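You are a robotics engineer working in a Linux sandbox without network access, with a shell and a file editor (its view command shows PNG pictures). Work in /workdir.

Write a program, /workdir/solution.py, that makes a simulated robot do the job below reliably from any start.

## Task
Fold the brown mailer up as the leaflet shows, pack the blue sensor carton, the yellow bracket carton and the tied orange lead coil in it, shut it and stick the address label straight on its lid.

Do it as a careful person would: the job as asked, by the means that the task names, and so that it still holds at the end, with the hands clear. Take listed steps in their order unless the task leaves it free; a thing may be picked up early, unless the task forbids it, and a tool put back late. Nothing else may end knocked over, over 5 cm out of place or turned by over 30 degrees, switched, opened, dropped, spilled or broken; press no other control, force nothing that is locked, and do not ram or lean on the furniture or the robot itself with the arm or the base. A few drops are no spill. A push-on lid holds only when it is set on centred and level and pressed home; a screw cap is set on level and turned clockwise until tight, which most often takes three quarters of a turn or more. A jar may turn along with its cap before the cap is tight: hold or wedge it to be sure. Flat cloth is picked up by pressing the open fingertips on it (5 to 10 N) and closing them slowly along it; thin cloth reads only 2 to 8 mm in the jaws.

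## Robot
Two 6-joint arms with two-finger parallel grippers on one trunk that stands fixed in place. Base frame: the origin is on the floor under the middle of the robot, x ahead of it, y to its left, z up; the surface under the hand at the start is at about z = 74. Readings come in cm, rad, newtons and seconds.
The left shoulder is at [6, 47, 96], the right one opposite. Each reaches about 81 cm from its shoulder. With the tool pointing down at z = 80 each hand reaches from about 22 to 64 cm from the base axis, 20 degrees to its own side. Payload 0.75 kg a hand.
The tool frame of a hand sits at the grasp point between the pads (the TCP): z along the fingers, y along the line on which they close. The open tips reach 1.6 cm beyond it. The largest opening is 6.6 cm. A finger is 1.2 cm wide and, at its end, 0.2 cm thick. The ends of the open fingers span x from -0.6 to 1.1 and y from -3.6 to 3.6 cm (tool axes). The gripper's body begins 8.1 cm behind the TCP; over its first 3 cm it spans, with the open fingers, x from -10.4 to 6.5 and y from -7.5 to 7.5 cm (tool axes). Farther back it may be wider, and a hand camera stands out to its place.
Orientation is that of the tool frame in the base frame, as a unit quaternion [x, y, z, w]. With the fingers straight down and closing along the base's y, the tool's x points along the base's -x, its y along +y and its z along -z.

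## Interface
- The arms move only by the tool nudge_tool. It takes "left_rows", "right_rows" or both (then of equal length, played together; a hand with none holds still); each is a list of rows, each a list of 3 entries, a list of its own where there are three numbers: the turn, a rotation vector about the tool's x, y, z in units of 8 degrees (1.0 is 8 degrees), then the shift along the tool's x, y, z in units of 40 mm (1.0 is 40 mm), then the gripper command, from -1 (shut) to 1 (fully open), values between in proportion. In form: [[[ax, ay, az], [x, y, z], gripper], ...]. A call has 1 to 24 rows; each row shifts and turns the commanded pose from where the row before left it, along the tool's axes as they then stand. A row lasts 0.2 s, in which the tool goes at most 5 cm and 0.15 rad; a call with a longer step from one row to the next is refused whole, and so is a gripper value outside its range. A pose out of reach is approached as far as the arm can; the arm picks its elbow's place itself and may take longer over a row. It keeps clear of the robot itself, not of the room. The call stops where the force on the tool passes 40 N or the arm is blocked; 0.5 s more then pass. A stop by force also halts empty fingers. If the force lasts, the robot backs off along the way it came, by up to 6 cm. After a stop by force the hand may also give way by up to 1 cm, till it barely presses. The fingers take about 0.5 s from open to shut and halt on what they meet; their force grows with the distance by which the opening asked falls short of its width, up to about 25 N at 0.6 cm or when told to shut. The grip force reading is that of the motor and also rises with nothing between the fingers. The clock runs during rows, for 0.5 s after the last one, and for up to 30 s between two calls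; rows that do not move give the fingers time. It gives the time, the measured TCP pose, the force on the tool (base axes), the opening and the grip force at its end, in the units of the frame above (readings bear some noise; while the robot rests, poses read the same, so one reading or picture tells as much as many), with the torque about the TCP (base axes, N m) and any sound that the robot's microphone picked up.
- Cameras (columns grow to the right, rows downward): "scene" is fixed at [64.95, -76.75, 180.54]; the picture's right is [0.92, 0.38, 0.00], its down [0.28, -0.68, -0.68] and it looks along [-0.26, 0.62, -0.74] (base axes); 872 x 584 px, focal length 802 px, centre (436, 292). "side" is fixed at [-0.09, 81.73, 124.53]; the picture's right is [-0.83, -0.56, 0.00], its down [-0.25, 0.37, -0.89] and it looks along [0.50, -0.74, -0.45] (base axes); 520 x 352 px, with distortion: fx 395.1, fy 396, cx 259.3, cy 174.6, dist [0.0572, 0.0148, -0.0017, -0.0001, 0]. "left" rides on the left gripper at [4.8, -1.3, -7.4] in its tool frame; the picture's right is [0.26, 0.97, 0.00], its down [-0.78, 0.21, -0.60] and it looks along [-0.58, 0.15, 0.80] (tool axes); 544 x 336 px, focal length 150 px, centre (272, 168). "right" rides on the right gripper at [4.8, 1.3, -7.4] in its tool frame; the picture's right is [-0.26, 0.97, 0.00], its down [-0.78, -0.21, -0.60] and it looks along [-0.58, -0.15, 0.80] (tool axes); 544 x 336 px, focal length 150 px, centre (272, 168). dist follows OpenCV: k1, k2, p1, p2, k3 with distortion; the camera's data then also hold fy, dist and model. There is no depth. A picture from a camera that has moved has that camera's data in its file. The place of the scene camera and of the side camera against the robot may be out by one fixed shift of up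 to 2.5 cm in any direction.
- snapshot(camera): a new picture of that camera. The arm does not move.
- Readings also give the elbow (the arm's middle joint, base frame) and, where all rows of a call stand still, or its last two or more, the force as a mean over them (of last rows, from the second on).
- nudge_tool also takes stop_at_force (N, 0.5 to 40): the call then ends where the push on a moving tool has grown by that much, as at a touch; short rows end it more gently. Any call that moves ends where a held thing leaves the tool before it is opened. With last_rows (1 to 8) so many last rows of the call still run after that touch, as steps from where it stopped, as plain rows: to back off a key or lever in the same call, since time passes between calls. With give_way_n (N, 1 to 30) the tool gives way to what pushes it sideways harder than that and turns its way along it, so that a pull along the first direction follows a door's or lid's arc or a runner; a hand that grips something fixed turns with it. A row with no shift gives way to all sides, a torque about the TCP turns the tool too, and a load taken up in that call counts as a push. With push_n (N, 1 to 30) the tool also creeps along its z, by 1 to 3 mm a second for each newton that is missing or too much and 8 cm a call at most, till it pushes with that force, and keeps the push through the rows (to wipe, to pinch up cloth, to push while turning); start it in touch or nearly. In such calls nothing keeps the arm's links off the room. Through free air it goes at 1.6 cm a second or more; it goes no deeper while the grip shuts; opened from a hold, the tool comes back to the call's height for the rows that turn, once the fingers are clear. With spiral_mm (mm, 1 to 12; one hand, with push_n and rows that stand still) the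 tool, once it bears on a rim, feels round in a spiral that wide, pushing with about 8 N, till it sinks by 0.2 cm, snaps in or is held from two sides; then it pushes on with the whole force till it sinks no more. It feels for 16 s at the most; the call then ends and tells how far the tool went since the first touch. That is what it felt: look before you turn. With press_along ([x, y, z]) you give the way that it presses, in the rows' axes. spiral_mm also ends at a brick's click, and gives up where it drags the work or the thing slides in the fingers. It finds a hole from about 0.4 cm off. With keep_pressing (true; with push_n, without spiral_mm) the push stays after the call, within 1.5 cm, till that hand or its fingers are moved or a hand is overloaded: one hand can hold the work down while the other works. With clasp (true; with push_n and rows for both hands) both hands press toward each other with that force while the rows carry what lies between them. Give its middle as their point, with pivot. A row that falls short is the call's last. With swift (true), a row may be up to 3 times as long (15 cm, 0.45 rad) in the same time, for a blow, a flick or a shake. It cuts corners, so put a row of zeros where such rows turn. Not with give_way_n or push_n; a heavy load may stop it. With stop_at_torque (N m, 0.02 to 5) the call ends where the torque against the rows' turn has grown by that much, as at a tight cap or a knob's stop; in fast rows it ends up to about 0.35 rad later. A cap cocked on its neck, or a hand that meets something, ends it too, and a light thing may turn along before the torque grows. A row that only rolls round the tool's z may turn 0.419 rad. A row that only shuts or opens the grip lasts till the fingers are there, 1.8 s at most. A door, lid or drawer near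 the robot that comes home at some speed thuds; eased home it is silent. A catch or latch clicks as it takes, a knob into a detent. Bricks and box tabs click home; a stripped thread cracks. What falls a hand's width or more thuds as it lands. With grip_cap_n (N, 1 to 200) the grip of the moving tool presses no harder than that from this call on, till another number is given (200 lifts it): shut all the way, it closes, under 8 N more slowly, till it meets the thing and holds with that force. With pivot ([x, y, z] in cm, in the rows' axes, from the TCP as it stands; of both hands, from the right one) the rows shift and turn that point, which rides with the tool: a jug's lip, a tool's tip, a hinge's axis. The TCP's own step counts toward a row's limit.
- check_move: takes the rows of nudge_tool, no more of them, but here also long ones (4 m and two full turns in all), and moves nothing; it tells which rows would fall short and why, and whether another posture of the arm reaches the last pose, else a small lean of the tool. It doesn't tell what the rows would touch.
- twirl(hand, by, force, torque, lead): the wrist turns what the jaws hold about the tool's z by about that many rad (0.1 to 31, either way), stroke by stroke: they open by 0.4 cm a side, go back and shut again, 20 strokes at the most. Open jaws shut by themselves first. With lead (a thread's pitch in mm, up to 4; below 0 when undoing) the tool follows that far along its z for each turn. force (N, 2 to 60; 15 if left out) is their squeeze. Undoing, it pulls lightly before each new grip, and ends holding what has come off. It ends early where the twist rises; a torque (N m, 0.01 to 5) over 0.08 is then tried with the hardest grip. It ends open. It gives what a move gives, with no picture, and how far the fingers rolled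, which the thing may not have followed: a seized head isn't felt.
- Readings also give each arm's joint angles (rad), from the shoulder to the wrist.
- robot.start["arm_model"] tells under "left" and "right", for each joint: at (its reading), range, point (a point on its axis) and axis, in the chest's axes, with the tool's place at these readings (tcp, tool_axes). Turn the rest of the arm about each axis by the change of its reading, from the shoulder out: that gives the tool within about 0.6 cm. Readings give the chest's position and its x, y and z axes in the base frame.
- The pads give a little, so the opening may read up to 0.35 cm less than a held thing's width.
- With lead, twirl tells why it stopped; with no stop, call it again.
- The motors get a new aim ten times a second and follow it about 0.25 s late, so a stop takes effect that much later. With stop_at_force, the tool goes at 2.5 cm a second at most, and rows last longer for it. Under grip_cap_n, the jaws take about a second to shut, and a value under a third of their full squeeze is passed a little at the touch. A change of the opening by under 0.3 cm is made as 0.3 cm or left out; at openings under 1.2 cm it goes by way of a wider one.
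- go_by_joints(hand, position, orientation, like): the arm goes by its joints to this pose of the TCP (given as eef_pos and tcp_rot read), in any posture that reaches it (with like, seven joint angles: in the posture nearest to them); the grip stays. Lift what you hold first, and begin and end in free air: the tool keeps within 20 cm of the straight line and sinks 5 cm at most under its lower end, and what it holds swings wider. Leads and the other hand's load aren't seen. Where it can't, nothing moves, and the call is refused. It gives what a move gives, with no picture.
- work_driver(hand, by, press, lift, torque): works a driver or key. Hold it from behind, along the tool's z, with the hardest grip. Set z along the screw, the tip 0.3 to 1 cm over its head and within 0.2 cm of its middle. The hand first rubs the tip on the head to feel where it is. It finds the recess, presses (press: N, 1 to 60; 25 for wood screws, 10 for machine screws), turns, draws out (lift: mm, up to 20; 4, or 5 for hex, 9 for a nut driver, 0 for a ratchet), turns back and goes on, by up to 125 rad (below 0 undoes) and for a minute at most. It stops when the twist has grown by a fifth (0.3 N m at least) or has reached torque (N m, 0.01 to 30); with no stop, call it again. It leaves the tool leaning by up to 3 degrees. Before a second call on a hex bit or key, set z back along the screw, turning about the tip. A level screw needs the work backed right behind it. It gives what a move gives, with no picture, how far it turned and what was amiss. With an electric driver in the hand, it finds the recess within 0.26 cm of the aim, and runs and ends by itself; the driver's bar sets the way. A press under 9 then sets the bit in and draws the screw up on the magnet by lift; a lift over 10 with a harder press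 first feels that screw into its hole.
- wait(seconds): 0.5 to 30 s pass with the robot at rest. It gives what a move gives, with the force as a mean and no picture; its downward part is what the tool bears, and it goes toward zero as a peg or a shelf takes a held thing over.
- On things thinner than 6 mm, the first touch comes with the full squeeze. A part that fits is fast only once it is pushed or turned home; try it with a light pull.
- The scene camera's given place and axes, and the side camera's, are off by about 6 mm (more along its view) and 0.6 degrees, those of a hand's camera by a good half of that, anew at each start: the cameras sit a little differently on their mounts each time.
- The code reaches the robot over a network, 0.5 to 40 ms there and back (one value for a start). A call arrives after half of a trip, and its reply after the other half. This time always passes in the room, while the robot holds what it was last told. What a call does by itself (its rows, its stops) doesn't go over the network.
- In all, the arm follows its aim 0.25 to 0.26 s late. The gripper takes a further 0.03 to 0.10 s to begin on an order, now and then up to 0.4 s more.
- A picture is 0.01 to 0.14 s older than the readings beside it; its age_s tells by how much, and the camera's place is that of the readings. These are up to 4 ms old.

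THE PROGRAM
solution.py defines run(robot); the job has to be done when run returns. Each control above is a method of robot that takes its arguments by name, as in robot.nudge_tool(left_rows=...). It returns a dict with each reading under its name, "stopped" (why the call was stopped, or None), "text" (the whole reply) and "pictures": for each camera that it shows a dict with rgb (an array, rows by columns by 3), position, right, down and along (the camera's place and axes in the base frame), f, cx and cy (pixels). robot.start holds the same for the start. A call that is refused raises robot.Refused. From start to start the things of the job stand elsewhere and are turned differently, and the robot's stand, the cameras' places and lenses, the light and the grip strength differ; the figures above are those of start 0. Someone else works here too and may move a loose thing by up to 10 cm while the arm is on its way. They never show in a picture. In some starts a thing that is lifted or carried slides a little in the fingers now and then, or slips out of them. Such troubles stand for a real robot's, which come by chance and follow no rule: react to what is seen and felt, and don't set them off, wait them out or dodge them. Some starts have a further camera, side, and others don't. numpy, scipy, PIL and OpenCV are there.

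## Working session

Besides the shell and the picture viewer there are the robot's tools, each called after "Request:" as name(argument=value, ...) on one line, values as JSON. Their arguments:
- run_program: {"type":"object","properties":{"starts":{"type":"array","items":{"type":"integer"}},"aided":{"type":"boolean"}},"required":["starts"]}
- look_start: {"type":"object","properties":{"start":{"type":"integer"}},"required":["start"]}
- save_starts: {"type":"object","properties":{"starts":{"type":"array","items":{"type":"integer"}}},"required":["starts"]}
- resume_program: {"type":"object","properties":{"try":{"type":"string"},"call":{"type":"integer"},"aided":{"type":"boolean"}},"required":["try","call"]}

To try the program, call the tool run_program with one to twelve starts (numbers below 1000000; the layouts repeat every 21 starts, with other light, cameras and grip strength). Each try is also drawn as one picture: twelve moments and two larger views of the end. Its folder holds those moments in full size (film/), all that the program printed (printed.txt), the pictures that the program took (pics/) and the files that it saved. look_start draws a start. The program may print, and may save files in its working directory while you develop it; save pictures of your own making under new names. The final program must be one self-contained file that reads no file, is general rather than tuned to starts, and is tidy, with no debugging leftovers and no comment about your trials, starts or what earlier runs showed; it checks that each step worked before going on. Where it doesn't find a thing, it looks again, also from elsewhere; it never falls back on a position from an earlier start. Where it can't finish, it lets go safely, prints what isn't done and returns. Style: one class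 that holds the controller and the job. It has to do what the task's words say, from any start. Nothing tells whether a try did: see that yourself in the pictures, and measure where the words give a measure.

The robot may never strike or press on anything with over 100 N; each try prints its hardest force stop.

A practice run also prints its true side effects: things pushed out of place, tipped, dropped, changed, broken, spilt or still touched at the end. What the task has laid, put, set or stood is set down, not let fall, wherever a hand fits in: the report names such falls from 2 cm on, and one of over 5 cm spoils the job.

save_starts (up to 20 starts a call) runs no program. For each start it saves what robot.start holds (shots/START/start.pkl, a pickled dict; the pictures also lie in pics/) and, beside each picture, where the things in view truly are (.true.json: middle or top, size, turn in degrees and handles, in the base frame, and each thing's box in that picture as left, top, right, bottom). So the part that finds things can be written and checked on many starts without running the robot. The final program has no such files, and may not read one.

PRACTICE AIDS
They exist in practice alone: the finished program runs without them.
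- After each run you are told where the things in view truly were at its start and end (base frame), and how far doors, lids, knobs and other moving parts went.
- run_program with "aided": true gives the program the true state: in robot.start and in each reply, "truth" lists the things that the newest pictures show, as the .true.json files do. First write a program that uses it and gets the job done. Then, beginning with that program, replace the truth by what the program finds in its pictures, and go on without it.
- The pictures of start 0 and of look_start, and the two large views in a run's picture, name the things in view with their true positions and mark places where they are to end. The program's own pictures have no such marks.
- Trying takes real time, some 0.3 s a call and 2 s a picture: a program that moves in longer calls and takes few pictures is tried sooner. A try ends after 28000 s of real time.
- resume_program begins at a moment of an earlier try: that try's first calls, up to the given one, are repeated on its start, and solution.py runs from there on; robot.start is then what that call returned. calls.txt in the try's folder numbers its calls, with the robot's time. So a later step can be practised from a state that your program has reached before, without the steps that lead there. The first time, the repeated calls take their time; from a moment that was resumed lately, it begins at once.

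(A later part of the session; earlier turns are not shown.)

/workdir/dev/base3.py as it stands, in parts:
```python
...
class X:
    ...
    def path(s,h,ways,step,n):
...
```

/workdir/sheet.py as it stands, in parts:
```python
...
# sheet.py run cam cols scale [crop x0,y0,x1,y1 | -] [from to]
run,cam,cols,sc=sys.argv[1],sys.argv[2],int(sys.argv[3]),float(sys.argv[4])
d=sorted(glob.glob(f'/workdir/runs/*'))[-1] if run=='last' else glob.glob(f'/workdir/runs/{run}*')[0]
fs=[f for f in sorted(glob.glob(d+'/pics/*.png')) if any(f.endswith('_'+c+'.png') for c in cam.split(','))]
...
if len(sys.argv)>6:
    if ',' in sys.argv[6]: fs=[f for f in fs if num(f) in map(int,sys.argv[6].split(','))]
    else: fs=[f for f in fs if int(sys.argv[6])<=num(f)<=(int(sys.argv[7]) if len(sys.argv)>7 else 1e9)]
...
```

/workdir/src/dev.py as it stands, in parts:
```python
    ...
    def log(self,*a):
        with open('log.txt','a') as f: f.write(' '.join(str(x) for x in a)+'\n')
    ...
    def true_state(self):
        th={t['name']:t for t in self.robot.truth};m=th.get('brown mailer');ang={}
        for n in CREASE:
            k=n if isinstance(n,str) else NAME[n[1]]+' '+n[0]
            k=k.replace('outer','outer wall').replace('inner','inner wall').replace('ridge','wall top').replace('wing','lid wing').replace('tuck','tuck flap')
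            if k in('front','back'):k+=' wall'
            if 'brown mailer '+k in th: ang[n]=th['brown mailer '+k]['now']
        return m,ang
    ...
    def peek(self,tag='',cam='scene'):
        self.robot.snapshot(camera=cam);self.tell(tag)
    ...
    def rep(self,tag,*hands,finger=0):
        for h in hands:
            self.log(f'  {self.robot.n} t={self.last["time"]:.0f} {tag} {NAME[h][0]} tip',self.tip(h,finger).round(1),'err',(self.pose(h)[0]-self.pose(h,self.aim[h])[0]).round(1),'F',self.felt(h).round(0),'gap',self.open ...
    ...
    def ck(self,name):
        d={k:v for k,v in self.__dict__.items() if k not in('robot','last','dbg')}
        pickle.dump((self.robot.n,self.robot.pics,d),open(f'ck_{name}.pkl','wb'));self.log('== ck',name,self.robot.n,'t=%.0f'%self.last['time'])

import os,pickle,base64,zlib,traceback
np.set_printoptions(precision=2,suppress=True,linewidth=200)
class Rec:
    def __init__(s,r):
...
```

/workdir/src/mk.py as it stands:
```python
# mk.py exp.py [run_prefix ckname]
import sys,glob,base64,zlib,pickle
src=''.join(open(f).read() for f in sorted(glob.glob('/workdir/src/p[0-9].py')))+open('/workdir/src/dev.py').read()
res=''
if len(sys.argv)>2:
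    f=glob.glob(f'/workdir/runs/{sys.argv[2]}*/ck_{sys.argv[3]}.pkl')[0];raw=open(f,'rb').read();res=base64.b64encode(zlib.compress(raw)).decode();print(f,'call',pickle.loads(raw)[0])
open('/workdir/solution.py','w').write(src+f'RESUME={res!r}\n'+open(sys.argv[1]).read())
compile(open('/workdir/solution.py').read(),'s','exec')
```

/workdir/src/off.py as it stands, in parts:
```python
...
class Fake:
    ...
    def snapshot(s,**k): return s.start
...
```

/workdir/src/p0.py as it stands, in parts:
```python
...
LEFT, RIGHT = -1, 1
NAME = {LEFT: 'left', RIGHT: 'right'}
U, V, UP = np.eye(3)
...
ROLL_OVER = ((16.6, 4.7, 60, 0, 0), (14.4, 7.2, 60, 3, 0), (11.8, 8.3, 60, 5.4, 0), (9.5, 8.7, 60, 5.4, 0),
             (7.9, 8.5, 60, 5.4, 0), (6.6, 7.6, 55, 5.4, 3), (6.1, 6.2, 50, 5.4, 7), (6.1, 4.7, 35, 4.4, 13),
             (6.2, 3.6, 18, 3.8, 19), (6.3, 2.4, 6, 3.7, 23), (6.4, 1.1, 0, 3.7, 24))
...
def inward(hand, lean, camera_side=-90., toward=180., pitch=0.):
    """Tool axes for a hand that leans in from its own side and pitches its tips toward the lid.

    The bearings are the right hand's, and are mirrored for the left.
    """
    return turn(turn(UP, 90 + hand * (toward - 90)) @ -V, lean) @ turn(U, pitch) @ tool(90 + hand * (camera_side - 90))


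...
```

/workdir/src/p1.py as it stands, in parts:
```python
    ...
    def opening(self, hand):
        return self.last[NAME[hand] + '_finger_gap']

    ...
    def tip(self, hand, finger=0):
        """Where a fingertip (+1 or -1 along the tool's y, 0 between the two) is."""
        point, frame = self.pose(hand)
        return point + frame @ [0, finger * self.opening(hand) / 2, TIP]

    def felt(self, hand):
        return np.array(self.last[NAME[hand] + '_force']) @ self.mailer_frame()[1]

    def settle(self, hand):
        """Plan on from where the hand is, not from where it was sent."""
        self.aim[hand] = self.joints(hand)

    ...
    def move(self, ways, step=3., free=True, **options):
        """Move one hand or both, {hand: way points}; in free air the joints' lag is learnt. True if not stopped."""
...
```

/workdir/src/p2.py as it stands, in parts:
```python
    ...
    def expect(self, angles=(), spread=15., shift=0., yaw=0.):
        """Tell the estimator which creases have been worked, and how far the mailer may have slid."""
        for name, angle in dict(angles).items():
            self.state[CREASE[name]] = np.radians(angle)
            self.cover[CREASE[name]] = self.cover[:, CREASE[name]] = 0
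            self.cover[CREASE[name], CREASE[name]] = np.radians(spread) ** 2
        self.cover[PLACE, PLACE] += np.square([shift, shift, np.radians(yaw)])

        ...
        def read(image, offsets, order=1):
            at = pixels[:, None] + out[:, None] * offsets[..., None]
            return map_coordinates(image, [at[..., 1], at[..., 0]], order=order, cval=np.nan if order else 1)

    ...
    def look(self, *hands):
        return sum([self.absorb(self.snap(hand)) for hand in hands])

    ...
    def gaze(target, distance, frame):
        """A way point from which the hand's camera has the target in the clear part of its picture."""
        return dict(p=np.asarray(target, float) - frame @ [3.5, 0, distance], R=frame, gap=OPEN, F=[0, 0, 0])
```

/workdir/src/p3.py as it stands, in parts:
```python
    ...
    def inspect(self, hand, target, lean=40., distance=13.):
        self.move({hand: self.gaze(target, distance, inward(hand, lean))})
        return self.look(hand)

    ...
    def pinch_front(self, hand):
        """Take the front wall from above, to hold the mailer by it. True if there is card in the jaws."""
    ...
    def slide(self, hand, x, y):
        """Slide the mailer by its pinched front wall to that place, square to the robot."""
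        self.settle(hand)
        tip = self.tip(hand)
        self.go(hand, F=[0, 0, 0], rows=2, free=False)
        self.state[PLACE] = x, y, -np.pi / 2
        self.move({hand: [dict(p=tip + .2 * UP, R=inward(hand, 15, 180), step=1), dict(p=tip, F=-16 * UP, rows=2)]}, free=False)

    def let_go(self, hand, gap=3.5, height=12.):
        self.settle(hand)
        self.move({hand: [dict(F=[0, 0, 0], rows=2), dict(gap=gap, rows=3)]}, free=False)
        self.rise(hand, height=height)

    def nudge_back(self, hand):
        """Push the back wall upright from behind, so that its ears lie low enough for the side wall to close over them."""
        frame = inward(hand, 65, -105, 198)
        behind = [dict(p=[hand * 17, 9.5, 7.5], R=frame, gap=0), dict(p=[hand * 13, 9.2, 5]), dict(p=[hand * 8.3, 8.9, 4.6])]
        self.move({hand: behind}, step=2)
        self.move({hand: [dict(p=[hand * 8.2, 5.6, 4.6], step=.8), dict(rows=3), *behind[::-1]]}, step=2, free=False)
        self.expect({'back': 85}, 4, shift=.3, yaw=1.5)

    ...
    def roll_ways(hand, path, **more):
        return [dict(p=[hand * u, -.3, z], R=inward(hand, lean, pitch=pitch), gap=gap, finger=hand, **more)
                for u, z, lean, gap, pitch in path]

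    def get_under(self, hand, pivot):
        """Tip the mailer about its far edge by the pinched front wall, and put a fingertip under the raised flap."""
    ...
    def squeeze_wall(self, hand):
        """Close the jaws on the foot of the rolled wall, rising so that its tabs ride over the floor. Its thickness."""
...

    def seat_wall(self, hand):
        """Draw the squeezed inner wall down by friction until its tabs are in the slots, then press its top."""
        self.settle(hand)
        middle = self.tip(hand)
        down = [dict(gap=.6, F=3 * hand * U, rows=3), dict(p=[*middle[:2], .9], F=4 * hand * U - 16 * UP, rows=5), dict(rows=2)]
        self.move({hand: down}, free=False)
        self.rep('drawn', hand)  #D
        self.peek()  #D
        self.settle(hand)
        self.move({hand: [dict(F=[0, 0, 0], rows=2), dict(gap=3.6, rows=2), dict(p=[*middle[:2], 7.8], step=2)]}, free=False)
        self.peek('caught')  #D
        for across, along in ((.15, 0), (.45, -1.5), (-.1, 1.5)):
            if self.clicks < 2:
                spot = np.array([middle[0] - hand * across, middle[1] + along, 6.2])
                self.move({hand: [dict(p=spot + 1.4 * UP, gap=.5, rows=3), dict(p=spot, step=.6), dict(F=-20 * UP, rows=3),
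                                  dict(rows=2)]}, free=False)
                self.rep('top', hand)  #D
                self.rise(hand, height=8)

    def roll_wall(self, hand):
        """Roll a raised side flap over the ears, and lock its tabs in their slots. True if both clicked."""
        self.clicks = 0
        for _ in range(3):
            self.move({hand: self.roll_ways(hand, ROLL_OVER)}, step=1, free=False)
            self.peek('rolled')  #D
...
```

```bash
/workdir/L 200
```

```text
/workdir/runs/055_start20
  151 t=304 front pinch r tip [ 5.4 -6.   2.9] err [ 0.3 -0.  -0.3] F [-5.  3. 14.] gap 0.18 32.9
 look pic34 l ok 218 0.25 [ 40.9   6.4 -92.1] err [ 0.   0.  -0.1] front=88(89) back=86(85) fearL=86 bearL=83 fearR=71(86) bearR=74(88)
 #159 pic35 under TRUE [41.0, 6.3] -91.0 tilt 7 front=86 fearL=80 bearL=85 fearR=85 bearR=88 ridgeR=2
 #163 pic36 rolled TRUE [41.3, 6.2] -92.0  front=89 back=84 fearL=89 bearL=89 outerL=89 ridgeL=91 innerL=72 fearR=85 bearR=88
  164 t=329 squeezed l tip [-8.5 -0.6  1.7] err [ 0.2 -0.3 -0.1] F [-0. -2.  3.] gap 0.88 22.2
 #165 pic37  TRUE [41.1, 6.5] -91.0  front=89 back=84 fearL=90 bearL=90 outerL=90 ridgeL=68 innerL=112 fearR=85 bearR=88
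  166 t=331 drawn l tip [-8.5 -0.6  1.6] err [0.  0.  0.7] F [ 3. -6. 23.] gap 0.88 22.5
 #167 pic38  TRUE [41.1, 6.5] -91.0  front=89 back=84 fearL=90 bearL=90 outerL=90 ridgeL=70 innerL=110 fearR=85 bearR=88
 #169 pic39 caught TRUE [41.1, 6.5] -91.0  front=89 fearL=90 bearL=90 outerL=90 ridgeL=70 innerL=109 fearR=85 bearR=88
  170 t=336 top l tip [-9.  -0.5  6.4] err [-0.7  0.1  0.2] F [-3. -1. 22.] gap 0.42 0.0
  172 t=340 top l tip [-8.4 -2.1  6.5] err [-0.4  0.   0.3] F [ 0. -1. 28.] gap 0.36 0.0
  174 t=344 top l tip [-10.1   0.6   5. ] err [-1.5 -0.3 -1.2] F [-1.  1. 12.] gap 0.42 0.1
!!! stopped in row 5 (left hand): the force on the tool passed its limit at 40 N (the readings are from after the stop); the commanded pose is now the measured one []
 #181 pic40 rolled TRUE [41.5, 6.1] -93.0  front=89 fearL=96 bearL=122 outerL=91 ridgeL=28 innerL=91 wingL=-3 fearR=85 bearR=88
  182 t=361 squeezed l tip [-8.3 -0.9  1.5] err [ 0.3 -0.6 -0.3] F [ 1. -3.  2.] gap 0.86 33.5
 #183 pic41  TRUE [41.0, 6.4] -91.0  front=88 fearL=90 bearL=90 outerL=90 ridgeL=64 innerL=116 fearR=85 bearR=87
  184 t=364 drawn l tip [-8.3 -0.9  1.4] err [-0.   0.   0.5] F [ 5. -3. 20.] gap 0.88 13.9
 #185 pic42  TRUE [41.0, 6.4] -91.0  front=88 fearL=90 bearL=90 outerL=90 ridgeL=68 innerL=112 fearR=85 bearR=87
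 #187 pic43 caught TRUE [41.0, 6.4] -91.0  front=88 fearL=86 bearL=86 outerL=63 ridgeL=36 innerL=72 fearR=85 bearR=87
  188 t=369 top l tip [-8.  -1.2  6.3] err [ 0.2 -0.3  0.1] F [ 3.  2. 21.] gap 0.55 0.9
  190 t=373 top l tip [-8.  -2.7  6.3] err [-0.1 -0.3  0.1] F [ 2.  3. 20.] gap 0.55 0.4
  192 t=377 top l tip [-8.5 -0.   6.2] err [-0.1 -0.6  0. ] F [ 2. -0. 24.] gap 0.52 0.0
!!! stopped in row 5 (left hand): the force on the tool passed its limit at 42 N (the readings are from after the stop); the commanded pose is now the measured one []
 #199 pic44 rolled TRUE [41.3, 6.0] -92.0  front=88 fearL=102 bearL=119 outerL=91 ridgeL=21 innerL=100 fearR=85 bearR=87
  200 t=392 squeezed l tip [-8.4 -1.   1.6] err [ 0.3 -0.7 -0.2] F [-3. -5.  8.] gap 0.83 32.6
 #201 pic45  TRUE [41.1, 6.4] -91.0  front=89 fearL=90 bearL=90 outerL=90 ridgeL=64 innerL=116 fearR=85 bearR=87
  202 t=395 drawn l tip [-8.4 -0.9  1.5] err [-0.   0.   0.6] F [ 1. -3. 20.] gap 0.86 14.4
 #203 pic46  TRUE [41.1, 6.4] -91.0  front=89 fearL=90 bearL=90 outerL=90 ridgeL=69 innerL=111 fearR=85 bearR=87
 #205 pic47 caught TRUE [41.0, 6.4] -91.0  front=88 fearL=87 bearL=85 outerL=64 ridgeL=35 innerL=72 fearR=85 bearR=87
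  206 t=400 top l tip [-7.9 -1.4  6.2] err [ 0.4 -0.4  0. ] F [ 2.  3. 20.] gap 0.6 1.0
  208 t=404 top l tip [-7.8 -2.7  6.3] err [ 0.1 -0.3  0.1] F [ 3.  2. 22.] gap 0.6 1.5
  210 t=408 top l tip [-8.5 -0.3  6.2] err [ 0.  -0.8  0. ] F [-2. -4. 24.] gap 0.6 0.1
 look pic48 l ok 282 0.50 [ 41.    7.3 -91.7] err [-0.1  0.8 -0.7] front=89 back=85 fearL=90(86) bearL=90(85) outerL=90(51) ridgeL=82(31) innerL=97(66) fearR=68(85) bearR=72
 look pic49 r ok 238 0.50 [ 41.1   7.4 -91.5] err [ 0.   0.9 -0.5] front=89 back=85 fearL=90(86) bearL=90(85) outerL=90(51) ridgeL=82(31) innerL=97(66) fearR=69(85) bearR=73
 #220 pic50  TRUE [41.1, 6.5] -91.0 tilt 1 fearL=86 bearL=85 outerL=51 ridgeL=31 innerL=66 fearR=85
== ck left 220 t=421
EXC File "solution.py", line 880, in experiment File "solution.py", line 878, in side AssertionError
end t=421 calls 220
```

```bash
cd /workdir; for r in 046 047 048 049 050 051 052; do echo == $r; grep -v "look pic" runs/$r*/log.txt | cut -c1-175 | tail -16; done
```

```text
== 046
start 150 t=297 [-18.8   0.5  13.7] [41.1, 6.6] -92.0 [None, None, None]
behind 153 t=300 [-8.1  8.6  3.3] [40.5, 5.3] -93.0 [None, 73.9, 0.0]
pushed 156 t=301 [-7.9  5.9  3.5] [40.5, 5.3] -93.0 [None, 73.8, 0.0]
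released 159 t=302 [-8.   8.4  3. ] [40.5, 5.3] -93.0 [None, 73.6, 0.0]
held 163 t=319 [-7.8  5.7  3.5] [40.4, 5.2] -93.0 [None, 73.9, 0.0]
released 166 t=321 [-8.1  8.3  3.1] [40.4, 5.2] -93.0 [None, 73.4, 0.0]
before 169 t=325 [-7.  -8.3  3.9] [40.4, 5.2] -93.0 [82.4, None, None]
pushed 172 t=326 [-7.1 -5.9  3.8] [41.2, 5.0] -95.0 [82.5, None, None]
released 175 t=328 [-7.  -8.3  3.9] [41.2, 5.0] -95.0 [82.5, None, None]
later 178 t=338 [-7.  -8.4  3.9] [41.2, 5.0] -95.0 [82.5, None, None]
== ck nudged 178 t=338
end t=338 calls 178
== 047
before 159 t=312 [-7.  -8.6  3.9] [41.1, 6.7] -92.0 [82.4, 74.8, None]
pushed 162 t=314 [-7.1 -6.7  3.8] [41.2, 6.7] -92.0 [92.4, 74.8, None]
released 165 t=315 [-7.1 -8.3  4. ] [41.2, 6.7] -92.0 [90.3, 74.8, None]
held 169 t=332 [-7.  -6.3  3.8] [41.4, 6.6] -93.0 [92.4, 74.8, None]
released 172 t=334 [-7.2 -8.4  4. ] [41.4, 6.6] -93.0 [90.3, 74.8, None]
behind 175 t=339 [-7.7  8.4  3. ] [41.4, 6.6] -93.0 [90.3, 75.8, None]
pushed 178 t=340 [-8.   6.5  3.5] [41.2, 6.6] -92.0 [90.3, 92.4, None]
released 181 t=341 [-8.1  8.4  3.1] [41.2, 6.6] -92.0 [90.3, 84.7, None]
held 185 t=358 [-8.   6.2  3.7] [41.0, 6.7] -91.0 [90.3, 92.4, None]
released 188 t=360 [-7.9  8.3  3.1] [41.0, 6.7] -91.0 [90.3, 84.7, None]
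away 191 t=363 [-19.7   0.1   8.1] [41.0, 6.7] -91.0 [90.3, 84.7, 0.0]
== ck nudged 191 t=363
end t=363 calls 191
== 048
202 (19.8, 1.9) tip [-19.7  -0.2   1.8] F [-1. -3.  2.] gap 0.0 26 [41.2, 6.5, 76.6] -92.0 7 ORI [1, 0, 0] ears [80, -99] walls [86, 83]
204 down tip [-18.7  -0.3   2. ] F [-2. -2. -2.] gap 0.0 26 [41.4, 6.0, 74.1] -93.0 0 ORI [14, 9, 8] ears [80, 85] walls [90, 82]
206 (16.6, 4.7) tip [-16.8  -0.    4.7] F [-2. -3. -2.] gap 0.0 26 [41.4, 6.0, 74.1] -93.0 0 ORI [24, 13, 12] ears [81, 85] walls [89, 82]
208 (11.8, 8.6) tip [-11.7  -0.3   8.5] F [-2. -0. -3.] gap 2.0 0 [41.4, 6.0, 74.1] -92.0 0 ORI [67, 6, 6] ears [88, 85] walls [89, -99]
210 (9.5, 9) tip [-9.5 -0.2  8.7] F [-1. -3.  1.] gap 4.0 0 [41.4, 6.0, 74.1] -92.0 0 ORI [81, 6, 5] ears [89, 88] walls [90, -99]
== ck up 210 t=387
212 (7.9, 8.8) tip [-8.1 -0.4  8.4] F [-3. -2.  2.] gap 5.0 0 [41.4, 6.0, 74.1] -92.0 0 ORI [90, 7, 5] ears [90, 90] walls [90, -99]
214 (6.6, 7.7) tip [-7.2  0.1  7.6] F [-5.  2. -1.] gap 5.4 0 [41.4, 6.0, 74.1] -93.0 0 ORI [90, 29, 11] ears [90, 91] walls [90, -99]
216 (6.1, 6.2) tip [-6.3  0.   6.5] F [-1.  3.  3.] gap 5.4 0 [41.4, 6.0, 74.1] -93.0 0 ORI [90, 68, 11] ears [90, 90] walls [90, -99]
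218 (6.1, 4.7) tip [-6.   0.1  5.5] F [-2. -0.  4.] gap 4.3 1 [41.4, 6.0, 74.1] -93.0 0 ORI [90, 84, 28] ears [90, 90] walls [90, -99]
220 (6.5, 3.8) tip [-6.2 -0.   4.6] F [-0.  0.  3.] gap 3.3 1 [41.3, 6.1, 74.1] -92.0 0 ORI [90, 92, 42] ears [90, 90] walls [90, -99]
222 (7.1, 3.2) tip [-6.7 -0.3  3.3] F [-0. -1.  4.] gap 2.3 2 [41.3, 6.1, 74.1] -92.0 0 ORI [89, 96, 63] ears [89, 90] walls [90, -99]
224 (7.9, 2.8) tip [-6.8 -0.3  3.2] F [ 2. -2.  6.] gap 1.9 14 [41.3, 6.1, 74.1] -92.0 0 ORI [89, 96, 65] ears [89, 90] walls [90, -99]
226 (8.5, 2.8) tip [-6.9 -0.3  3.2] F [ 3. -3.  6.] gap 1.8 33 [41.3, 6.1, 74.1] -92.0 0 ORI [89, 96, 65] ears [89, 90] walls [90, -99]
228 (8.9, 2.8) tip [-6.9 -0.3  3.2] F [5. 2. 7.] gap 1.8 32 [41.3, 6.1, 74.1] -92.0 0 ORI [89, 96, 66] ears [89, 89] walls [90, -99]
end t=397 calls 228
== 049
212 (6.1, 6.2) tip [-6.2  0.   6.7] F [1. 3. 1.] gap 5.5 1 [41.4, 6.0, 74.1] -92.0 0 ORI [90, 64, 11] ears [90, 90] walls [90, -99]
214 (6.3, 3.6) tip [-6.  -0.2  4.1] F [-3. -1.  5.] gap 3.5 1 [41.4, 6.0, 74.1] -92.0 0 ORI [88, 90, 50] ears [89, 89] walls [90, -99]
216 (6.5, 1.1) tip [-6.1 -0.3  1.3] F [-3. -3.  7.] gap 3.5 0 [41.4, 6.0, 74.2] -92.0 0 ORI [89, 90, 73] ears [89, 89] walls [90, 84]
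== ck deep 216 t=392
218 (7.2, 1.3) tip [-6.4 -0.3  1.5] F [ 2. -1.  5.] gap 2.6 2 [41.3, 6.2, 74.2] -92.0 0 ORI [89, 86, 79] ears [89, 89] walls [90, 84]
220 (7.8, 1.5) tip [-6.9 -0.4  1.6] F [ 9.  1. -2.] gap 1.9 6 [41.2, 6.3, 74.2] -92.0 0 ORI [89, 78, 91] ears [89, 89] walls [89, 84]
!!! stopped in row 1 (left hand): the held thing left the tool; the commanded pose is now the measured one []
222 (8.3, 1.7) tip [-7.7 -0.5  1.6] F [2. 1. 0.] gap 1.3 0 [41.1, 6.3, 74.2] -92.0 0 ORI [90, 73, 106] ears [90, 90] walls [89, 84]
224 (8.7, 1.7) tip [-8.  -0.7  1.7] F [ 7.  3. -0.] gap 0.9 12 [40.9, 6.5, 74.2] -91.0 0 ORI [90, 75, 106] ears [90, 90] walls [89, 84]
226 (8.6, 1.2) tip [-8.1 -0.7  1.1] F [ 6.  2. -0.] gap 1.1 2 [40.8, 6.6, 74.2] -91.0 0 ORI [90, 78, 103] ears [90, 90] walls [90, 84]
228 (7.5, 1.5) tip [-7.7 -0.6  1. ] F [-1.  1. -3.] gap 3.0 0 [40.8, 6.5, 74.2] -91.0 0 ORI [90, 77, 102] ears [90, 90] walls [90, -99]
end t=398 calls 228
== 050
223 open tip [-7.2 -0.7  1.3] F [-1.  0. -3.] gap 3.1 0 [40.9, 6.5, 74.2] -91.0 0 ORI [89, 70, 101] ears [90, 89] walls [90, 84]
225 (7.5, 8) tip [-7.6 -0.7  7.6] F [-0. -1. -3.] gap 3.0 0 [40.8, 6.5, 74.2] -91.0 0 ORI [51, 48, 61] ears [86, 85] walls [90, -99]
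== ck caught 225 t=400
227 top tip [-9.  -0.4  6.2] F [-1. -1.  6.] gap 0.0 23 [40.9, 6.5, 74.2] -91.0 0 ORI [48, 53, 66] ears [86, 86] walls [90, -99]
chest axes: [[1.0, 0.0, 0.0], [0.0, 1.0, 0.0], [0.0, 0.0, 1.0]]
229 6 tip [-9.  -0.4  6.1] F [-1. -1.  3.] gap 0.0 23 [40.9, 6.5, 74.2] -91.0 0 ORI [48, 53, 66] ears [86, 86] walls [90, -99]
chest axes: [[1.0, 0.0, 0.0001], [0.0, 1.0, 0.0], [-0.0001, 0.0, 1.0]]
231 12 tip [-9.1 -0.4  6.1] F [-1.  2. 10.] gap 0.0 23 [40.9, 6.5, 74.2] -91.0 0 ORI [47, 53, 66] ears [86, 84] walls [90, -99]
chest axes: [[1.0, 0.0, 0.0001], [0.0, 1.0, 0.0], [-0.0001, 0.0, 1.0]]
233 20 tip [-9.2 -0.4  6.1] F [ 0.  5. 16.] gap 0.0 23 [40.9, 6.5, 74.2] -91.0 0 ORI [46, 53, 66] ears [86, 82] walls [90, -99]
chest axes: [[1.0, 0.0, 0.0001], [0.0, 1.0, 0.0001], [-0.0001, -0.0001, 1.0]]
235 28 tip [-9.3 -0.5  6.1] F [ 2.  6. 17.] gap 0.0 23 [40.8, 6.5, 74.2] -91.0 0 ORI [45, 54, 66] ears [86, 81] walls [90, -99]
240 free tip [-10.2  -2.4  11.7] F [ 3.  3. -1.] gap 0.0 23 [41.4, 6.8, 74.3] -92.0 1 ORI [45, 48, 60] ears [80, 81] walls [83, -99]
== ck left 244 t=416
245 end tip [-10.7   3.2  14.7] F [-0. -4.  0.] gap 6.6 0 [41.4, 6.8, 74.3] -92.0 1 ORI [45, 48, 60] ears [-99, 81] walls [-99, 81]
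end t=416 calls 245
== 051
218 squeezed tip [-7.9 -0.5  1.7] F [ 8.  2. -0.] gap 0.9 22 [41.1, 6.3, 74.1] -92.0 0 ORI [90, 69, 111] ears [90, 90] walls [89, 84]
220 hard tip [-7.9 -0.6  1.7] F [ 6.  3. -0.] gap 0.9 22 [41.1, 6.3, 74.1] -92.0 0 ORI [90, 67, 113] ears [90, 90] walls [89, 84]
222 inner only tip [-8.1 -0.6  1.7] F [11. -0. -1.] gap 1.7 4 [41.0, 6.5, 74.2] -91.0 0 ORI [90, 71, 109] ears [90, 90] walls [89, -99]
224 down tip [-8.  -0.3  1.1] F [ 6. -3.  5.] gap 1.7 4 [41.0, 6.5, 74.1] -91.0 0 ORI [90, 77, 103] ears [90, 90] walls [89, 84]
226 open tip [-7.7 -0.2  1. ] F [ 3.  3. -4.] gap 4.0 0 [41.0, 6.5, 74.1] -92.0 0 ORI [90, 78, 102] ears [90, 90] walls [89, -99]
228 (7.3, 8) tip [-7.5 -0.5  7.5] F [ 2.  3. -3.] gap 4.0 0 [41.0, 6.5, 74.1] -92.0 0 ORI [90, 78, 102] ears [90, 90] walls [89, -99]
== ck caught 228 t=400
230 top tip [-9.  -0.5  6. ] F [-1. -1.  4.] gap 0.0 26 [41.0, 6.5, 74.1] -92.0 0 ORI [90, 78, 102] ears [90, 90] walls [89, -99]
232 6 tip [-9.  -0.5  5.9] F [3. 2. 4.] gap 0.0 25 [41.0, 6.5, 74.1] -92.0 0 ORI [90, 78, 102] ears [90, 90] walls [89, -99]
234 12 tip [-9.  -0.5  5.9] F [ 5.  4. 10.] gap 0.0 26 [41.0, 6.5, 74.1] -92.0 0 ORI [90, 78, 102] ears [90, 90] walls [89, -99]
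236 20 tip [-9.  -0.5  5.9] F [ 7.  6. 13.] gap 0.0 25 [41.0, 6.5, 74.1] -92.0 0 ORI [90, 78, 102] ears [90, 89] walls [89, -99]
238 28 tip [-9.1 -0.6  6. ] F [ 8.  9. 17.] gap 0.0 25 [40.9, 6.5, 74.1] -91.0 0 ORI [90, 78, 102] ears [90, 89] walls [89, -99]
242 free tip [-10.1  -2.5  11.6] F [ 2.  3. -1.] gap 0.0 25 [40.9, 6.5, 74.3] -91.0 1 ORI [90, 78, 102] ears [90, 90] walls [90, -99]
== ck left 242 t=410
end t=410 calls 242
== 052
   SOUND 229 ['click, click']
230 top tip [-8.4 -0.4  6.3] F [-2. -3. 10.] gap 0.0 25 [41.0, 6.4, 74.1] -92.0 0 ORI [90, 80, 99] ears [90, 90] walls [89, -99]
232 10 tip [-8.4 -0.4  6.3] F [-2. -4. 14.] gap 0.0 25 [41.0, 6.4, 74.1] -92.0 0 ORI [90, 80, 99] ears [90, 90] walls [89, -99]
234 24 tip [-8.5 -0.4  6.3] F [-3. -4. 26.] gap 0.0 25 [41.0, 6.4, 74.1] -92.0 0 ORI [90, 82, 97] ears [90, 90] walls [89, -99]
237 top tip [-8.6 -0.5  6.3] F [-5. -8. 14.] gap 0.0 26 [41.1, 6.3, 74.1] -92.0 0 ORI [90, 82, 97] ears [90, 90] walls [89, -99]
239 10 tip [-8.5 -0.4  6.3] F [-3. -5. 18.] gap 0.0 25 [41.1, 6.3, 74.1] -92.0 0 ORI [90, 82, 97] ears [90, 90] walls [90, -99]
241 24 tip [-8.5 -0.4  6.3] F [-6. -7. 27.] gap 0.0 26 [41.1, 6.3, 74.1] -93.0 0 ORI [90, 82, 97] ears [90, 90] walls [90, -99]
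246 free tip [-8.6 -3.3 11.6] F [ 4.  2. -1.] gap 0.0 26 [41.1, 6.3, 74.3] -93.0 1 ORI [90, 82, 97] ears [90, 90] walls [90, -99]
== ck left 249 t=419
end t=419 calls 249
```

```bash
cd /workdir; ls runs/053*/; grep -n "def seat_wall" -A22 runs/053*/solution.py 2>/dev/null | head -50; grep -n "def roll_wall" -A32 runs/053*/solution.py | head -60
```

```text
calls.txt
ck_left.pkl
ck_right.pkl
film
film.png
fit
log.txt
pics
printed.txt
rec.pkl
solution.py
775:    def roll_wall(self, hand):
776-        """Roll a raised side flap over the ears, and press its tabs into their slots. True if both clicked."""
777-        self.clicks = 0
778-        self.move({hand: self.roll_ways(hand, ROLL_OVER)}, step=1, free=False)
779-        self.peek('rolled')  #D
780-        if self.squeeze_wall(hand):
781-            self.settle(hand)
782-            middle, inner = self.tip(hand), self.tip(hand, hand)
783-            self.move({hand: [dict(p=inner, finger=hand, gap=1.7, F=5 * hand * U, rows=3),
784-                              dict(p=[*inner[:2], .8], finger=hand, step=.3),
785-                              dict(p=[middle[0], middle[1], 1.5], gap=3.6, F=[0, 0, 0], rows=3),
786-                              dict(p=[middle[0], middle[1], 7.8], step=2)]}, free=False)
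787-            self.peek('caught')  #D
788-            for across, along in ((.15, 0), (.5, 0), (-.2, 0), (.15, -2.5), (.15, 1.5)):
789-                spot = np.array([middle[0] - hand * across, middle[1] + along, 6.2])
790-                self.move({hand: [dict(p=spot + 1.4 * UP, gap=.5, rows=3), dict(p=spot, step=.6), dict(F=-18 * UP, rows=3),
791-                                  dict(rows=2)]}, free=False)
792-                self.rep('top', hand)  #D
793-                missed = self.tip(hand)[2] < 5
794-                self.rise(hand, height=8)
795-                if self.clicks >= 2 or (missed and across < 0):
796-                    break
797-        self.let_go(hand, gap=4)
798-        return self.clicks >= 2
799-
800-    # dev harness
801-    def log(self,*a):
802-        with open('log.txt','a') as f: f.write(' '.join(str(x) for x in a)+'\n')
803-    def heard(self):
804-        s=[v for k,v in self.last.items() if 'sound' in k or 'hear' in k]
805-        if s: self.log('   SOUND',self.robot.n,s)
806-    def short(self,n): return n if isinstance(n,str) else n[0].replace('front ','f').replace('back ','b')+'LR'[n[1]>0]
807-    def true_state(self):
```

```bash
cd /workdir/src; cat > x12.py <<'E'
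def fine(b,h,tag):
    b.robot.snapshot(camera='scene');m,a=b.true_state()
    b.log(b.robot.n,tag,'tip',b.tip(h,h).round(2),'F',b.felt(h).round(),'gap %.2f %.0f'%(b.opening(h),b.last[NAME[h]+'_finger_force']),m['centre'],m['yaw'],m['tilt'],'ORI',[a.get((k,h),-99) for k in('outer','ridge','inner')])
def seat(b,h,push):
    b.settle(h);inner=b.tip(h,h)
    b.move({h:[dict(p=inner,finger=h,gap=1.5,F=push*h*U,rows=3),dict(rows=1)]},free=False);fine(b,h,'inner')
    b.move({h:[dict(p=[*inner[:2],.7],finger=h,F=push*h*U-.6*push*UP,rows=5),dict(rows=2)]},free=False);fine(b,h,'down')
def side(b,h,first):
    assert b.pinch_front(-h)
    if not first: b.slide(-h,40,11.3)
    b.expect({'front':89},2,shift=.5,yaw=2)
    if first: b.nudge_back(h)
    b.inspect(h,[h*11,-3,2]);b.get_under(h,21.3 if first else 9.5)
    b.clicks=0
    b.move({h:b.roll_ways(h,ROLL_OVER)},step=1,free=False);fine(b,h,'rolled')
    b.squeeze_wall(h);fine(b,h,'squeezed');b.ck('sq'+NAME[h])
    for push in (11,15,20):
        seat(b,h,push)
        if b.clicks>=2: break
        b.settle(h);m=b.tip(h)
        b.move({h:[dict(F=2*h*U,rows=2),dict(p=[*m[:2],2.2],gap=1.5,rows=3),dict(gap=.5,rows=2),dict(rows=1)]},free=False);fine(b,h,'again')
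    b.let_go(h,gap=4.5);b.let_go(-h);fine(b,h,'free')
    b.expect({('outer',h):90,('ridge',h):82,('inner',h):97,('front ear',h):90,('back ear',h):90},.5,shift=.5,yaw=1.5);b.expect({'back':87},3)
    b.move({k:b.gaze([k*9,-4,2],15,inward(k,40)) for k in NAME});b.look(*NAME);b.peek();b.ck(NAME[h]);assert b.true_state()[1][('outer',h)]>85
def experiment(b):
    side(b,LEFT,True);side(b,RIGHT,False)
E
python3 mk.py x12.py 038 ears
```

```text
/workdir/runs/038_start20/ck_ears.pkl call 148
```

Request:
resume_program(try="038_start20", call=148, aided=true)

```text
start 20: the program ran to its end; ended at 384 s after 62 calls; force stops 0; side effects: none; picture: runs/056_start20/film.png
truly, at the start (base frame, cm): brown mailer middle [31.3, 0.2, 74.1], turned -87.0 degrees; blue sensor carton middle [35.0, 38.4, 74.9], turned -115.0 degrees; brown mailer inside top [31.7, 0.3, 74.3], turned -87.0 degrees; yellow bracket carton middle [44.7, 23.5, 74.9], turned 130.0 degrees; tied orange lead coil middle [64.7, 34.0, 74.8], turned -112.0 degrees; address label middle [27.2, -33.1, 81.5], turned -118.0 degrees; brown mailer back wall middle [39.8, 0.7, 74.1], turned to -0.0 degrees (shut 90.0, open 0.0); brown mailer right back ear middle [40.3, -10.8, 74.1], turned to 0.0 degrees (shut 90.0, open 0.0); brown mailer right outer wall middle [32.0, -12.0, 74.1], turned to -0.0 degrees (shut 90.0, open 0.0); brown mailer right wall top middle [32.2, -15.2, 74.1], turned to 0.0 degrees (shut 90.0, open 0.0); brown mailer front wall middle [22.8, -0.2, 74.1], turned to 0.0 degrees (shut 90.0, open 0.0); brown mailer right front ear middle [23.5, -11.7, 74.1], turned to -0.0 degrees (shut 90.0, open 0.0); brown mailer lid middle [48.2, 1.2, 74.1], turned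 to -0.0 degrees (shut 90.0, open 0.0); brown mailer right inner wall middle [32.3, -18.4, 74.1], turned to 0.0 degrees (shut 90.0, open 0.0); brown mailer right lid wing middle [48.9, -9.1, 74.1], turned to 0.0 degrees (shut 90.0, open 0.0); brown mailer left back ear middle [39.0, 12.2, 74.1], turned to 0.0 degrees (shut 90.0, open 0.0)
truly, at the end (base frame, cm): brown mailer middle [39.6, 11.3, 74.1], turned -90.0 degrees; blue sensor carton middle [35.0, 38.4, 74.9], turned -115.0 degrees; brown mailer inside top [40.0, 11.3, 74.3], turned -90.0 degrees; yellow bracket carton middle [51.5, 23.1, 74.9], turned 125.0 degrees; tied orange lead coil middle [64.7, 34.0, 74.8], turned -112.0 degrees; address label middle [27.2, -33.1, 81.5], turned -118.0 degrees; brown mailer left lid wing middle [45.4, 21.7, 85.5], turned to 0.4 degrees (shut 90.0, open 0.0); brown mailer right lid wing middle [45.5, 1.0, 85.5], turned to 0.0 degrees (shut 90.0, open 0.0); brown mailer right wall top middle [39.7, 2.3, 80.0], turned to 80.5 degrees (shut 90.0, open 0.0); brown mailer left wall top middle [39.6, 20.4, 80.0], turned to 79.3 degrees (shut 90.0, open 0.0); brown mailer right outer wall middle [39.7, 2.0, 77.1], turned to 89.6 degrees (shut 90.0, open 0.0); brown mailer left outer wall middle [39.6, 20.7, 77.1], turned to 89.6 degrees (shut 90.0, open 0.0); brown mailer right inner wall middle [39.7, 2.7, 77.2], turned to 98.7 degrees (shut 90.0, open 0.0); brown mailer left inner wall middle [39.6, 20.0, 77.2], turned to 99.8 degrees (shut 90.0, open 0.0); brown mailer right front ear middle [36.5, 2.3, 76.9], turned to 89.5 degrees (shut 90.0, open 0.0); brown mailer left front ear middle [36.4, 20.3, 76.9], turned to 89.5 degrees (shut 90.0, open 0.0)
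truly, parts that move: brown mailer back wall turns from 90 (shut) to 0 (open) degrees: -0 at the start, -0 to 88 on the way, 88 at the end; brown mailer right back ear turns from 90 (shut) to 0 (open) degrees: 0 at the start, 0 to 89.9 on the way, 89.5 at the end; brown mailer right outer wall turns from 90 (shut) to 0 (open) degrees: -0 at the start, -5.2 to 90.4 on the way, 89.6 at the end; brown mailer right wall top turns from 90 (shut) to 0 (open) degrees: 0 at the start, 0 to 99.2 on the way, 80.5 at the end; brown mailer front wall turns from 90 (shut) to 0 (open) degrees: 0 at the start, 0 to 90.2 on the way, 89.8 at the end; brown mailer right front ear turns from 90 (shut) to 0 (open) degrees: -0 at the start, -0 to 89.9 on the way, 89.5 at the end; brown mailer lid turns from 90 (shut) to 0 (open) degrees: -0 at the start, -0.1 to -0 on the way, -0.1 at the end; brown mailer right inner wall turns from 90 (shut) to 0 (open) degrees: 0 at the start, 0 to 109.6 on the way, 98.7 at the end
```

```bash
/workdir/L 160
```

```text
/workdir/runs/056_start20
  151 t=304 front pinch r tip [ 5.3 -5.9  2.8] err [ 0.2  0.  -0.2] F [-4.  2. 13.] gap 0.18 32.8
 look pic34 l ok 213 0.25 [ 41.1   6.3 -92.3] err [ 0.1  0.  -0.3] front=88(89) back=86(85) fearL=86 bearL=83 fearR=72(85) bearR=74(88)
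 #159 pic35 under TRUE [41.2, 6.2] -92.0 tilt 7 front=86 back=84 fearL=80 fearR=85 bearR=88 ridgeR=2
163 rolled tip [-6.19 -0.26  1.4 ] F [-1. -2.  4.] gap 3.82 1 [41.4, 6.0, 74.1] -93.0 0 ORI [88.9, 90.2, 73.1]
  164 t=328 squeezed l tip [-8.4 -0.6  1.7] err [ 0.3 -0.3 -0.1] F [-0. -2.  1.] gap 0.88 16.4
 #165 pic37  TRUE [41.1, 6.3] -92.0  front=88 back=84 fearL=90 bearL=90 outerL=90 ridgeL=68 innerL=112 fearR=85 bearR=88
166 squeezed tip [-7.98 -0.63  1.62] F [-0. -2.  1.] gap 0.88 16 [41.1, 6.3, 74.2] -92.0 0 ORI [90.3, 68.0, 112.0]
== ck sqleft 166 t=328
168 inner tip [-8.37 -0.71  1.69] F [19. -2.  0.] gap 1.61 7 [41.0, 6.7, 74.2] -92.0 0 ORI [89.9, 71.3, 108.8]
   SOUND 169 ['click, click']
170 down tip [-8.47 -0.58  1.25] F [19. -3. 11.] gap 1.64 9 [41.0, 6.8, 74.1] -92.0 0 ORI [89.7, 80.3, 100.1]
175 free tip [-6.45 -5.89 11.67] F [ 1.  0. -2.] gap 4.55 0 [40.6, 6.8, 74.3] -91.0 1 ORI [89.6, 79.3, 99.8]
 look pic42 l ok 265 0.50 [ 40.7   6.8 -91. ] err [ 0.1 -0.   0. ] front=88 back=89 fearL=90(90) bearL=90(90) outerL=90(90) ridgeL=82(79) innerL=97(100) fearR=7
 look pic43 r ok 309 0.50 [ 40.7   6.8 -91. ] err [ 0.1 -0.   0. ] front=88 back=89 fearL=90(90) bearL=90(90) outerL=90(90) ridgeL=82(79) innerL=97(100) fearR=7
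 #179 pic44  TRUE [40.6, 6.8] -91.0 tilt 1 fearL=90 bearL=90 outerL=90 ridgeL=79 innerL=100 fearR=85
== ck left 179 t=342
  182 t=350 front pinch l tip [-5.2 -5.8  3. ] err [-0.2 -0.2 -0.1] F [1. 1. 8.] gap 0.18 32.6
 look pic45 r ok 297 0.50 [ 39.7  11.5 -90.1] err [ 0.   0.1 -0.1] front=90(90) back=89(88) fearL=90(90) bearL=90(90) outerL=90(90) ridgeL=82(79) innerL=97(100)
 #190 pic46 under TRUE [39.8, 11.6] -90.0 tilt 10 front=90 back=88 fearL=90 bearL=90 outerL=90 ridgeL=79 innerL=100 outerR=-5
194 rolled tip [ 5.9  -0.05  1.25] F [ 5. -2.  3.] gap 3.85 1 [39.9, 12.1, 74.1] -89.0 0 ORI [90.1, 99.0, 59.0]
  195 t=370 squeezed r tip [ 8.5 -0.3  1.7] err [-0.2 -0.  -0.1] F [ 8. -6.  3.] gap 0.88 15.9
 #196 pic48  TRUE [39.7, 11.8] -90.0  front=90 fearL=90 outerL=90 ridgeL=79 innerL=100 fearR=90 bearR=90 outerR=90 ridgeR=70 innerR=110
197 squeezed tip [ 8.06 -0.32  1.64] F [ 8. -6.  3.] gap 0.88 16 [39.7, 11.8, 74.1] -90.0 0 ORI [90.4, 70.5, 109.6]
== ck sqright 197 t=370
199 inner tip [ 8.66 -0.29  1.59] F [-13.  -5.  -0.] gap 1.56 6 [39.7, 11.3, 74.2] -89.0 0 ORI [89.9, 70.8, 109.2]
   SOUND 200 ['click, click']
201 down tip [ 8.7  -0.11  1.  ] F [-6. -7.  9.] gap 1.53 5 [39.7, 11.3, 74.1] -89.0 0 ORI [89.7, 80.4, 100.0]
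206 free tip [ 5.76 -4.38 12.15] F [-0.  1. -2.] gap 4.52 0 [39.6, 11.3, 74.1] -90.0 0 ORI [89.6, 80.5, 98.7]
 look pic53 l ok 373 0.50 [ 39.7  11.3 -90. ] err [ 0.1  0.  -0. ] front=90 back=90 fearL=90(90) bearL=90 outerL=90(90) ridgeL=82(79) innerL=97(100) fearR=90(90
 look pic54 r ok 402 0.75 [ 39.8  11.3 -89.8] err [ 0.2 -0.   0.2] front=90 back=89 fearL=90(90) bearL=90 outerL=89(90) ridgeL=82(79) innerL=97(100) fearR=90(90
 #210 pic55  TRUE [39.6, 11.3] -90.0  fearL=90 outerL=90 ridgeL=79 innerL=100 fearR=90 outerR=90 ridgeR=80 innerR=99
== ck right 210 t=384
end t=384 calls 210
```

```bash
cd /workdir/src; python3 - <<'E'
s=open('p3.py').read()
a=s.index("    def seat_wall(self, hand):")
s=s[:a]+'''    def seat_wall(self, hand):
        """Push the squeezed inner wall outward and draw it down by friction, until its tabs click into their slots."""
        for push in (11, 15, 19):
            self.settle(hand)
            inner = self.tip(hand, hand)
            self.move({hand: [dict(p=inner, finger=hand, gap=1.5, F=push * hand * U, rows=3), dict(rows=1),
                              dict(p=[*inner[:2], .7], finger=hand, F=push * (hand * U - .6 * UP), rows=5), dict(rows=2)]}, free=False)
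            self.rep('drawn', hand)  #D
            self.peek()  #D
            if self.clicks >= 2:
                break
            self.settle(hand)
            self.move({hand: [dict(F=2 * hand * U, rows=2), dict(p=[*self.tip(hand)[:2], 2.2], rows=3), dict(gap=.5, rows=3)]}, free=False)

    def roll_wall(self, hand):
        """Roll a raised side flap over the ears, and lock its tabs in their slots. True if both clicked."""
        self.clicks = 0
        self.move({hand: self.roll_ways(hand, ROLL_OVER)}, step=1, free=False)
        self.peek('rolled')  #D
        if .6 < self.squeeze_wall(hand) < 1.2:
            self.seat_wall(hand)
        self.let_go(hand, gap=4.5)
        return self.clicks >= 2
'''
open('p3.py','w').write(s)
E
cd /workdir; python3 sheet.py 056 scene,left,right 2 1 - 53,54,55,48
```

```text
Traceback (most recent call last):
  File "/workdir/sheet.py", line 22, in <module>
    cv2.imwrite('/workdir/v/s.png',np.vstack([np.hstack(ims[i:i+cols]) for i in range(0,len(ims),cols)]))
                                   ~~~~~~~~~^^^^^^^^^^^^^^^^^^^^^^^^^^^^^^^^^^^^^^^^^^^^^^^^^^^^^^^^^^^^
ValueError: need at least one array to concatenate
```

View /workdir/v/s.png

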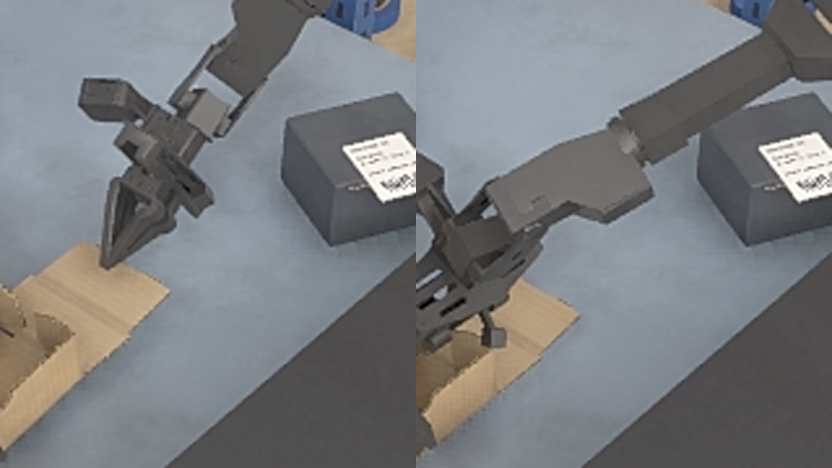

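```bash
cd /workdir; ls runs/056*/pics | grep png | tail -5; python3 sheet.py 056 scene,left,right 2 1.2 - 20,21,22,15
```

```text
240_scene.png
245_scene.png
247_left.png
248_right.png
249_scene.pngTraceback (most recent call last):
  File "/workdir/sheet.py", line 22, in <module>
    cv2.imwrite('/workdir/v/s.png',np.vstack([np.hstack(ims[i:i+cols]) for i in range(0,len(ims),cols)]))
                                   ~~~~~~~~~^^^^^^^^^^^^^^^^^^^^^^^^^^^^^^^^^^^^^^^^^^^^^^^^^^^^^^^^^^^^
    return _nx.concatenate(arrs, 0, dtype=dtype, casting=casting)
           ~~~~~~~~~~~~~~~^^^^^^^^^^^^^^^^^^^^^^^^^^^^^^^^^^^^^^^
ValueError: need at least one array to concatenate
```

View /workdir/v/s.png

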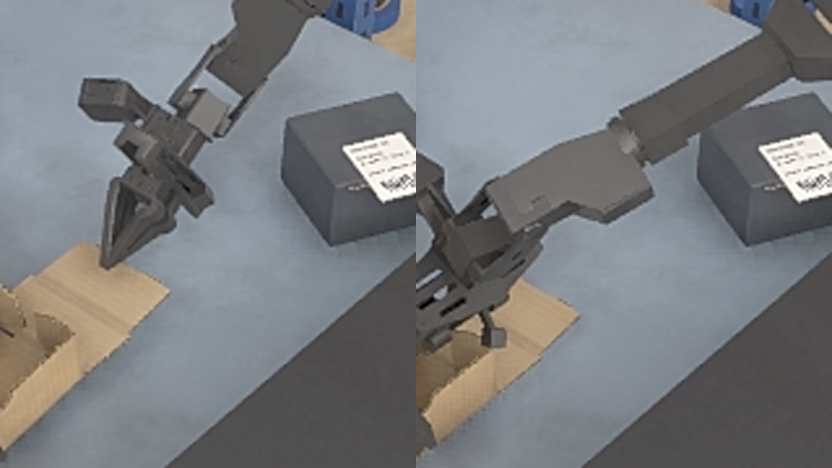

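```bash
cd /workdir; python3 - <<'E'
s=open('sheet.py').read()
s=s.replace("run,cam,cols,sc=","import os\nif os.path.exists('/workdir/v/s.png'): os.remove('/workdir/v/s.png')\nrun,cam,cols,sc=")
s=s.replace("    if ',' in sys.argv[6]:","    if sys.argv[6][0]=='-': fs=fs[int(sys.argv[6]):int(sys.argv[7]) if len(sys.argv)>7 else None]\n    elif ',' in sys.argv[6]:")
open('sheet.py','w').write(s)
E
python3 sheet.py 056 scene,left,right 2 1.1 - -4; cat runs/056*/pics/249_scene.json | head -c 600
```

```text
/workdir/runs/056_start20 4
{"position": [-51.02, 96.19, 201.77], "right": [-0.747, -0.6648, 0.0], "down": [-0.4524, 0.5083, -0.7328], "along": [0.4872, -0.5474, -0.6805], "f": 802.3, "cx": 436.0, "cy": 292.0, "age_s": 0.028}
```

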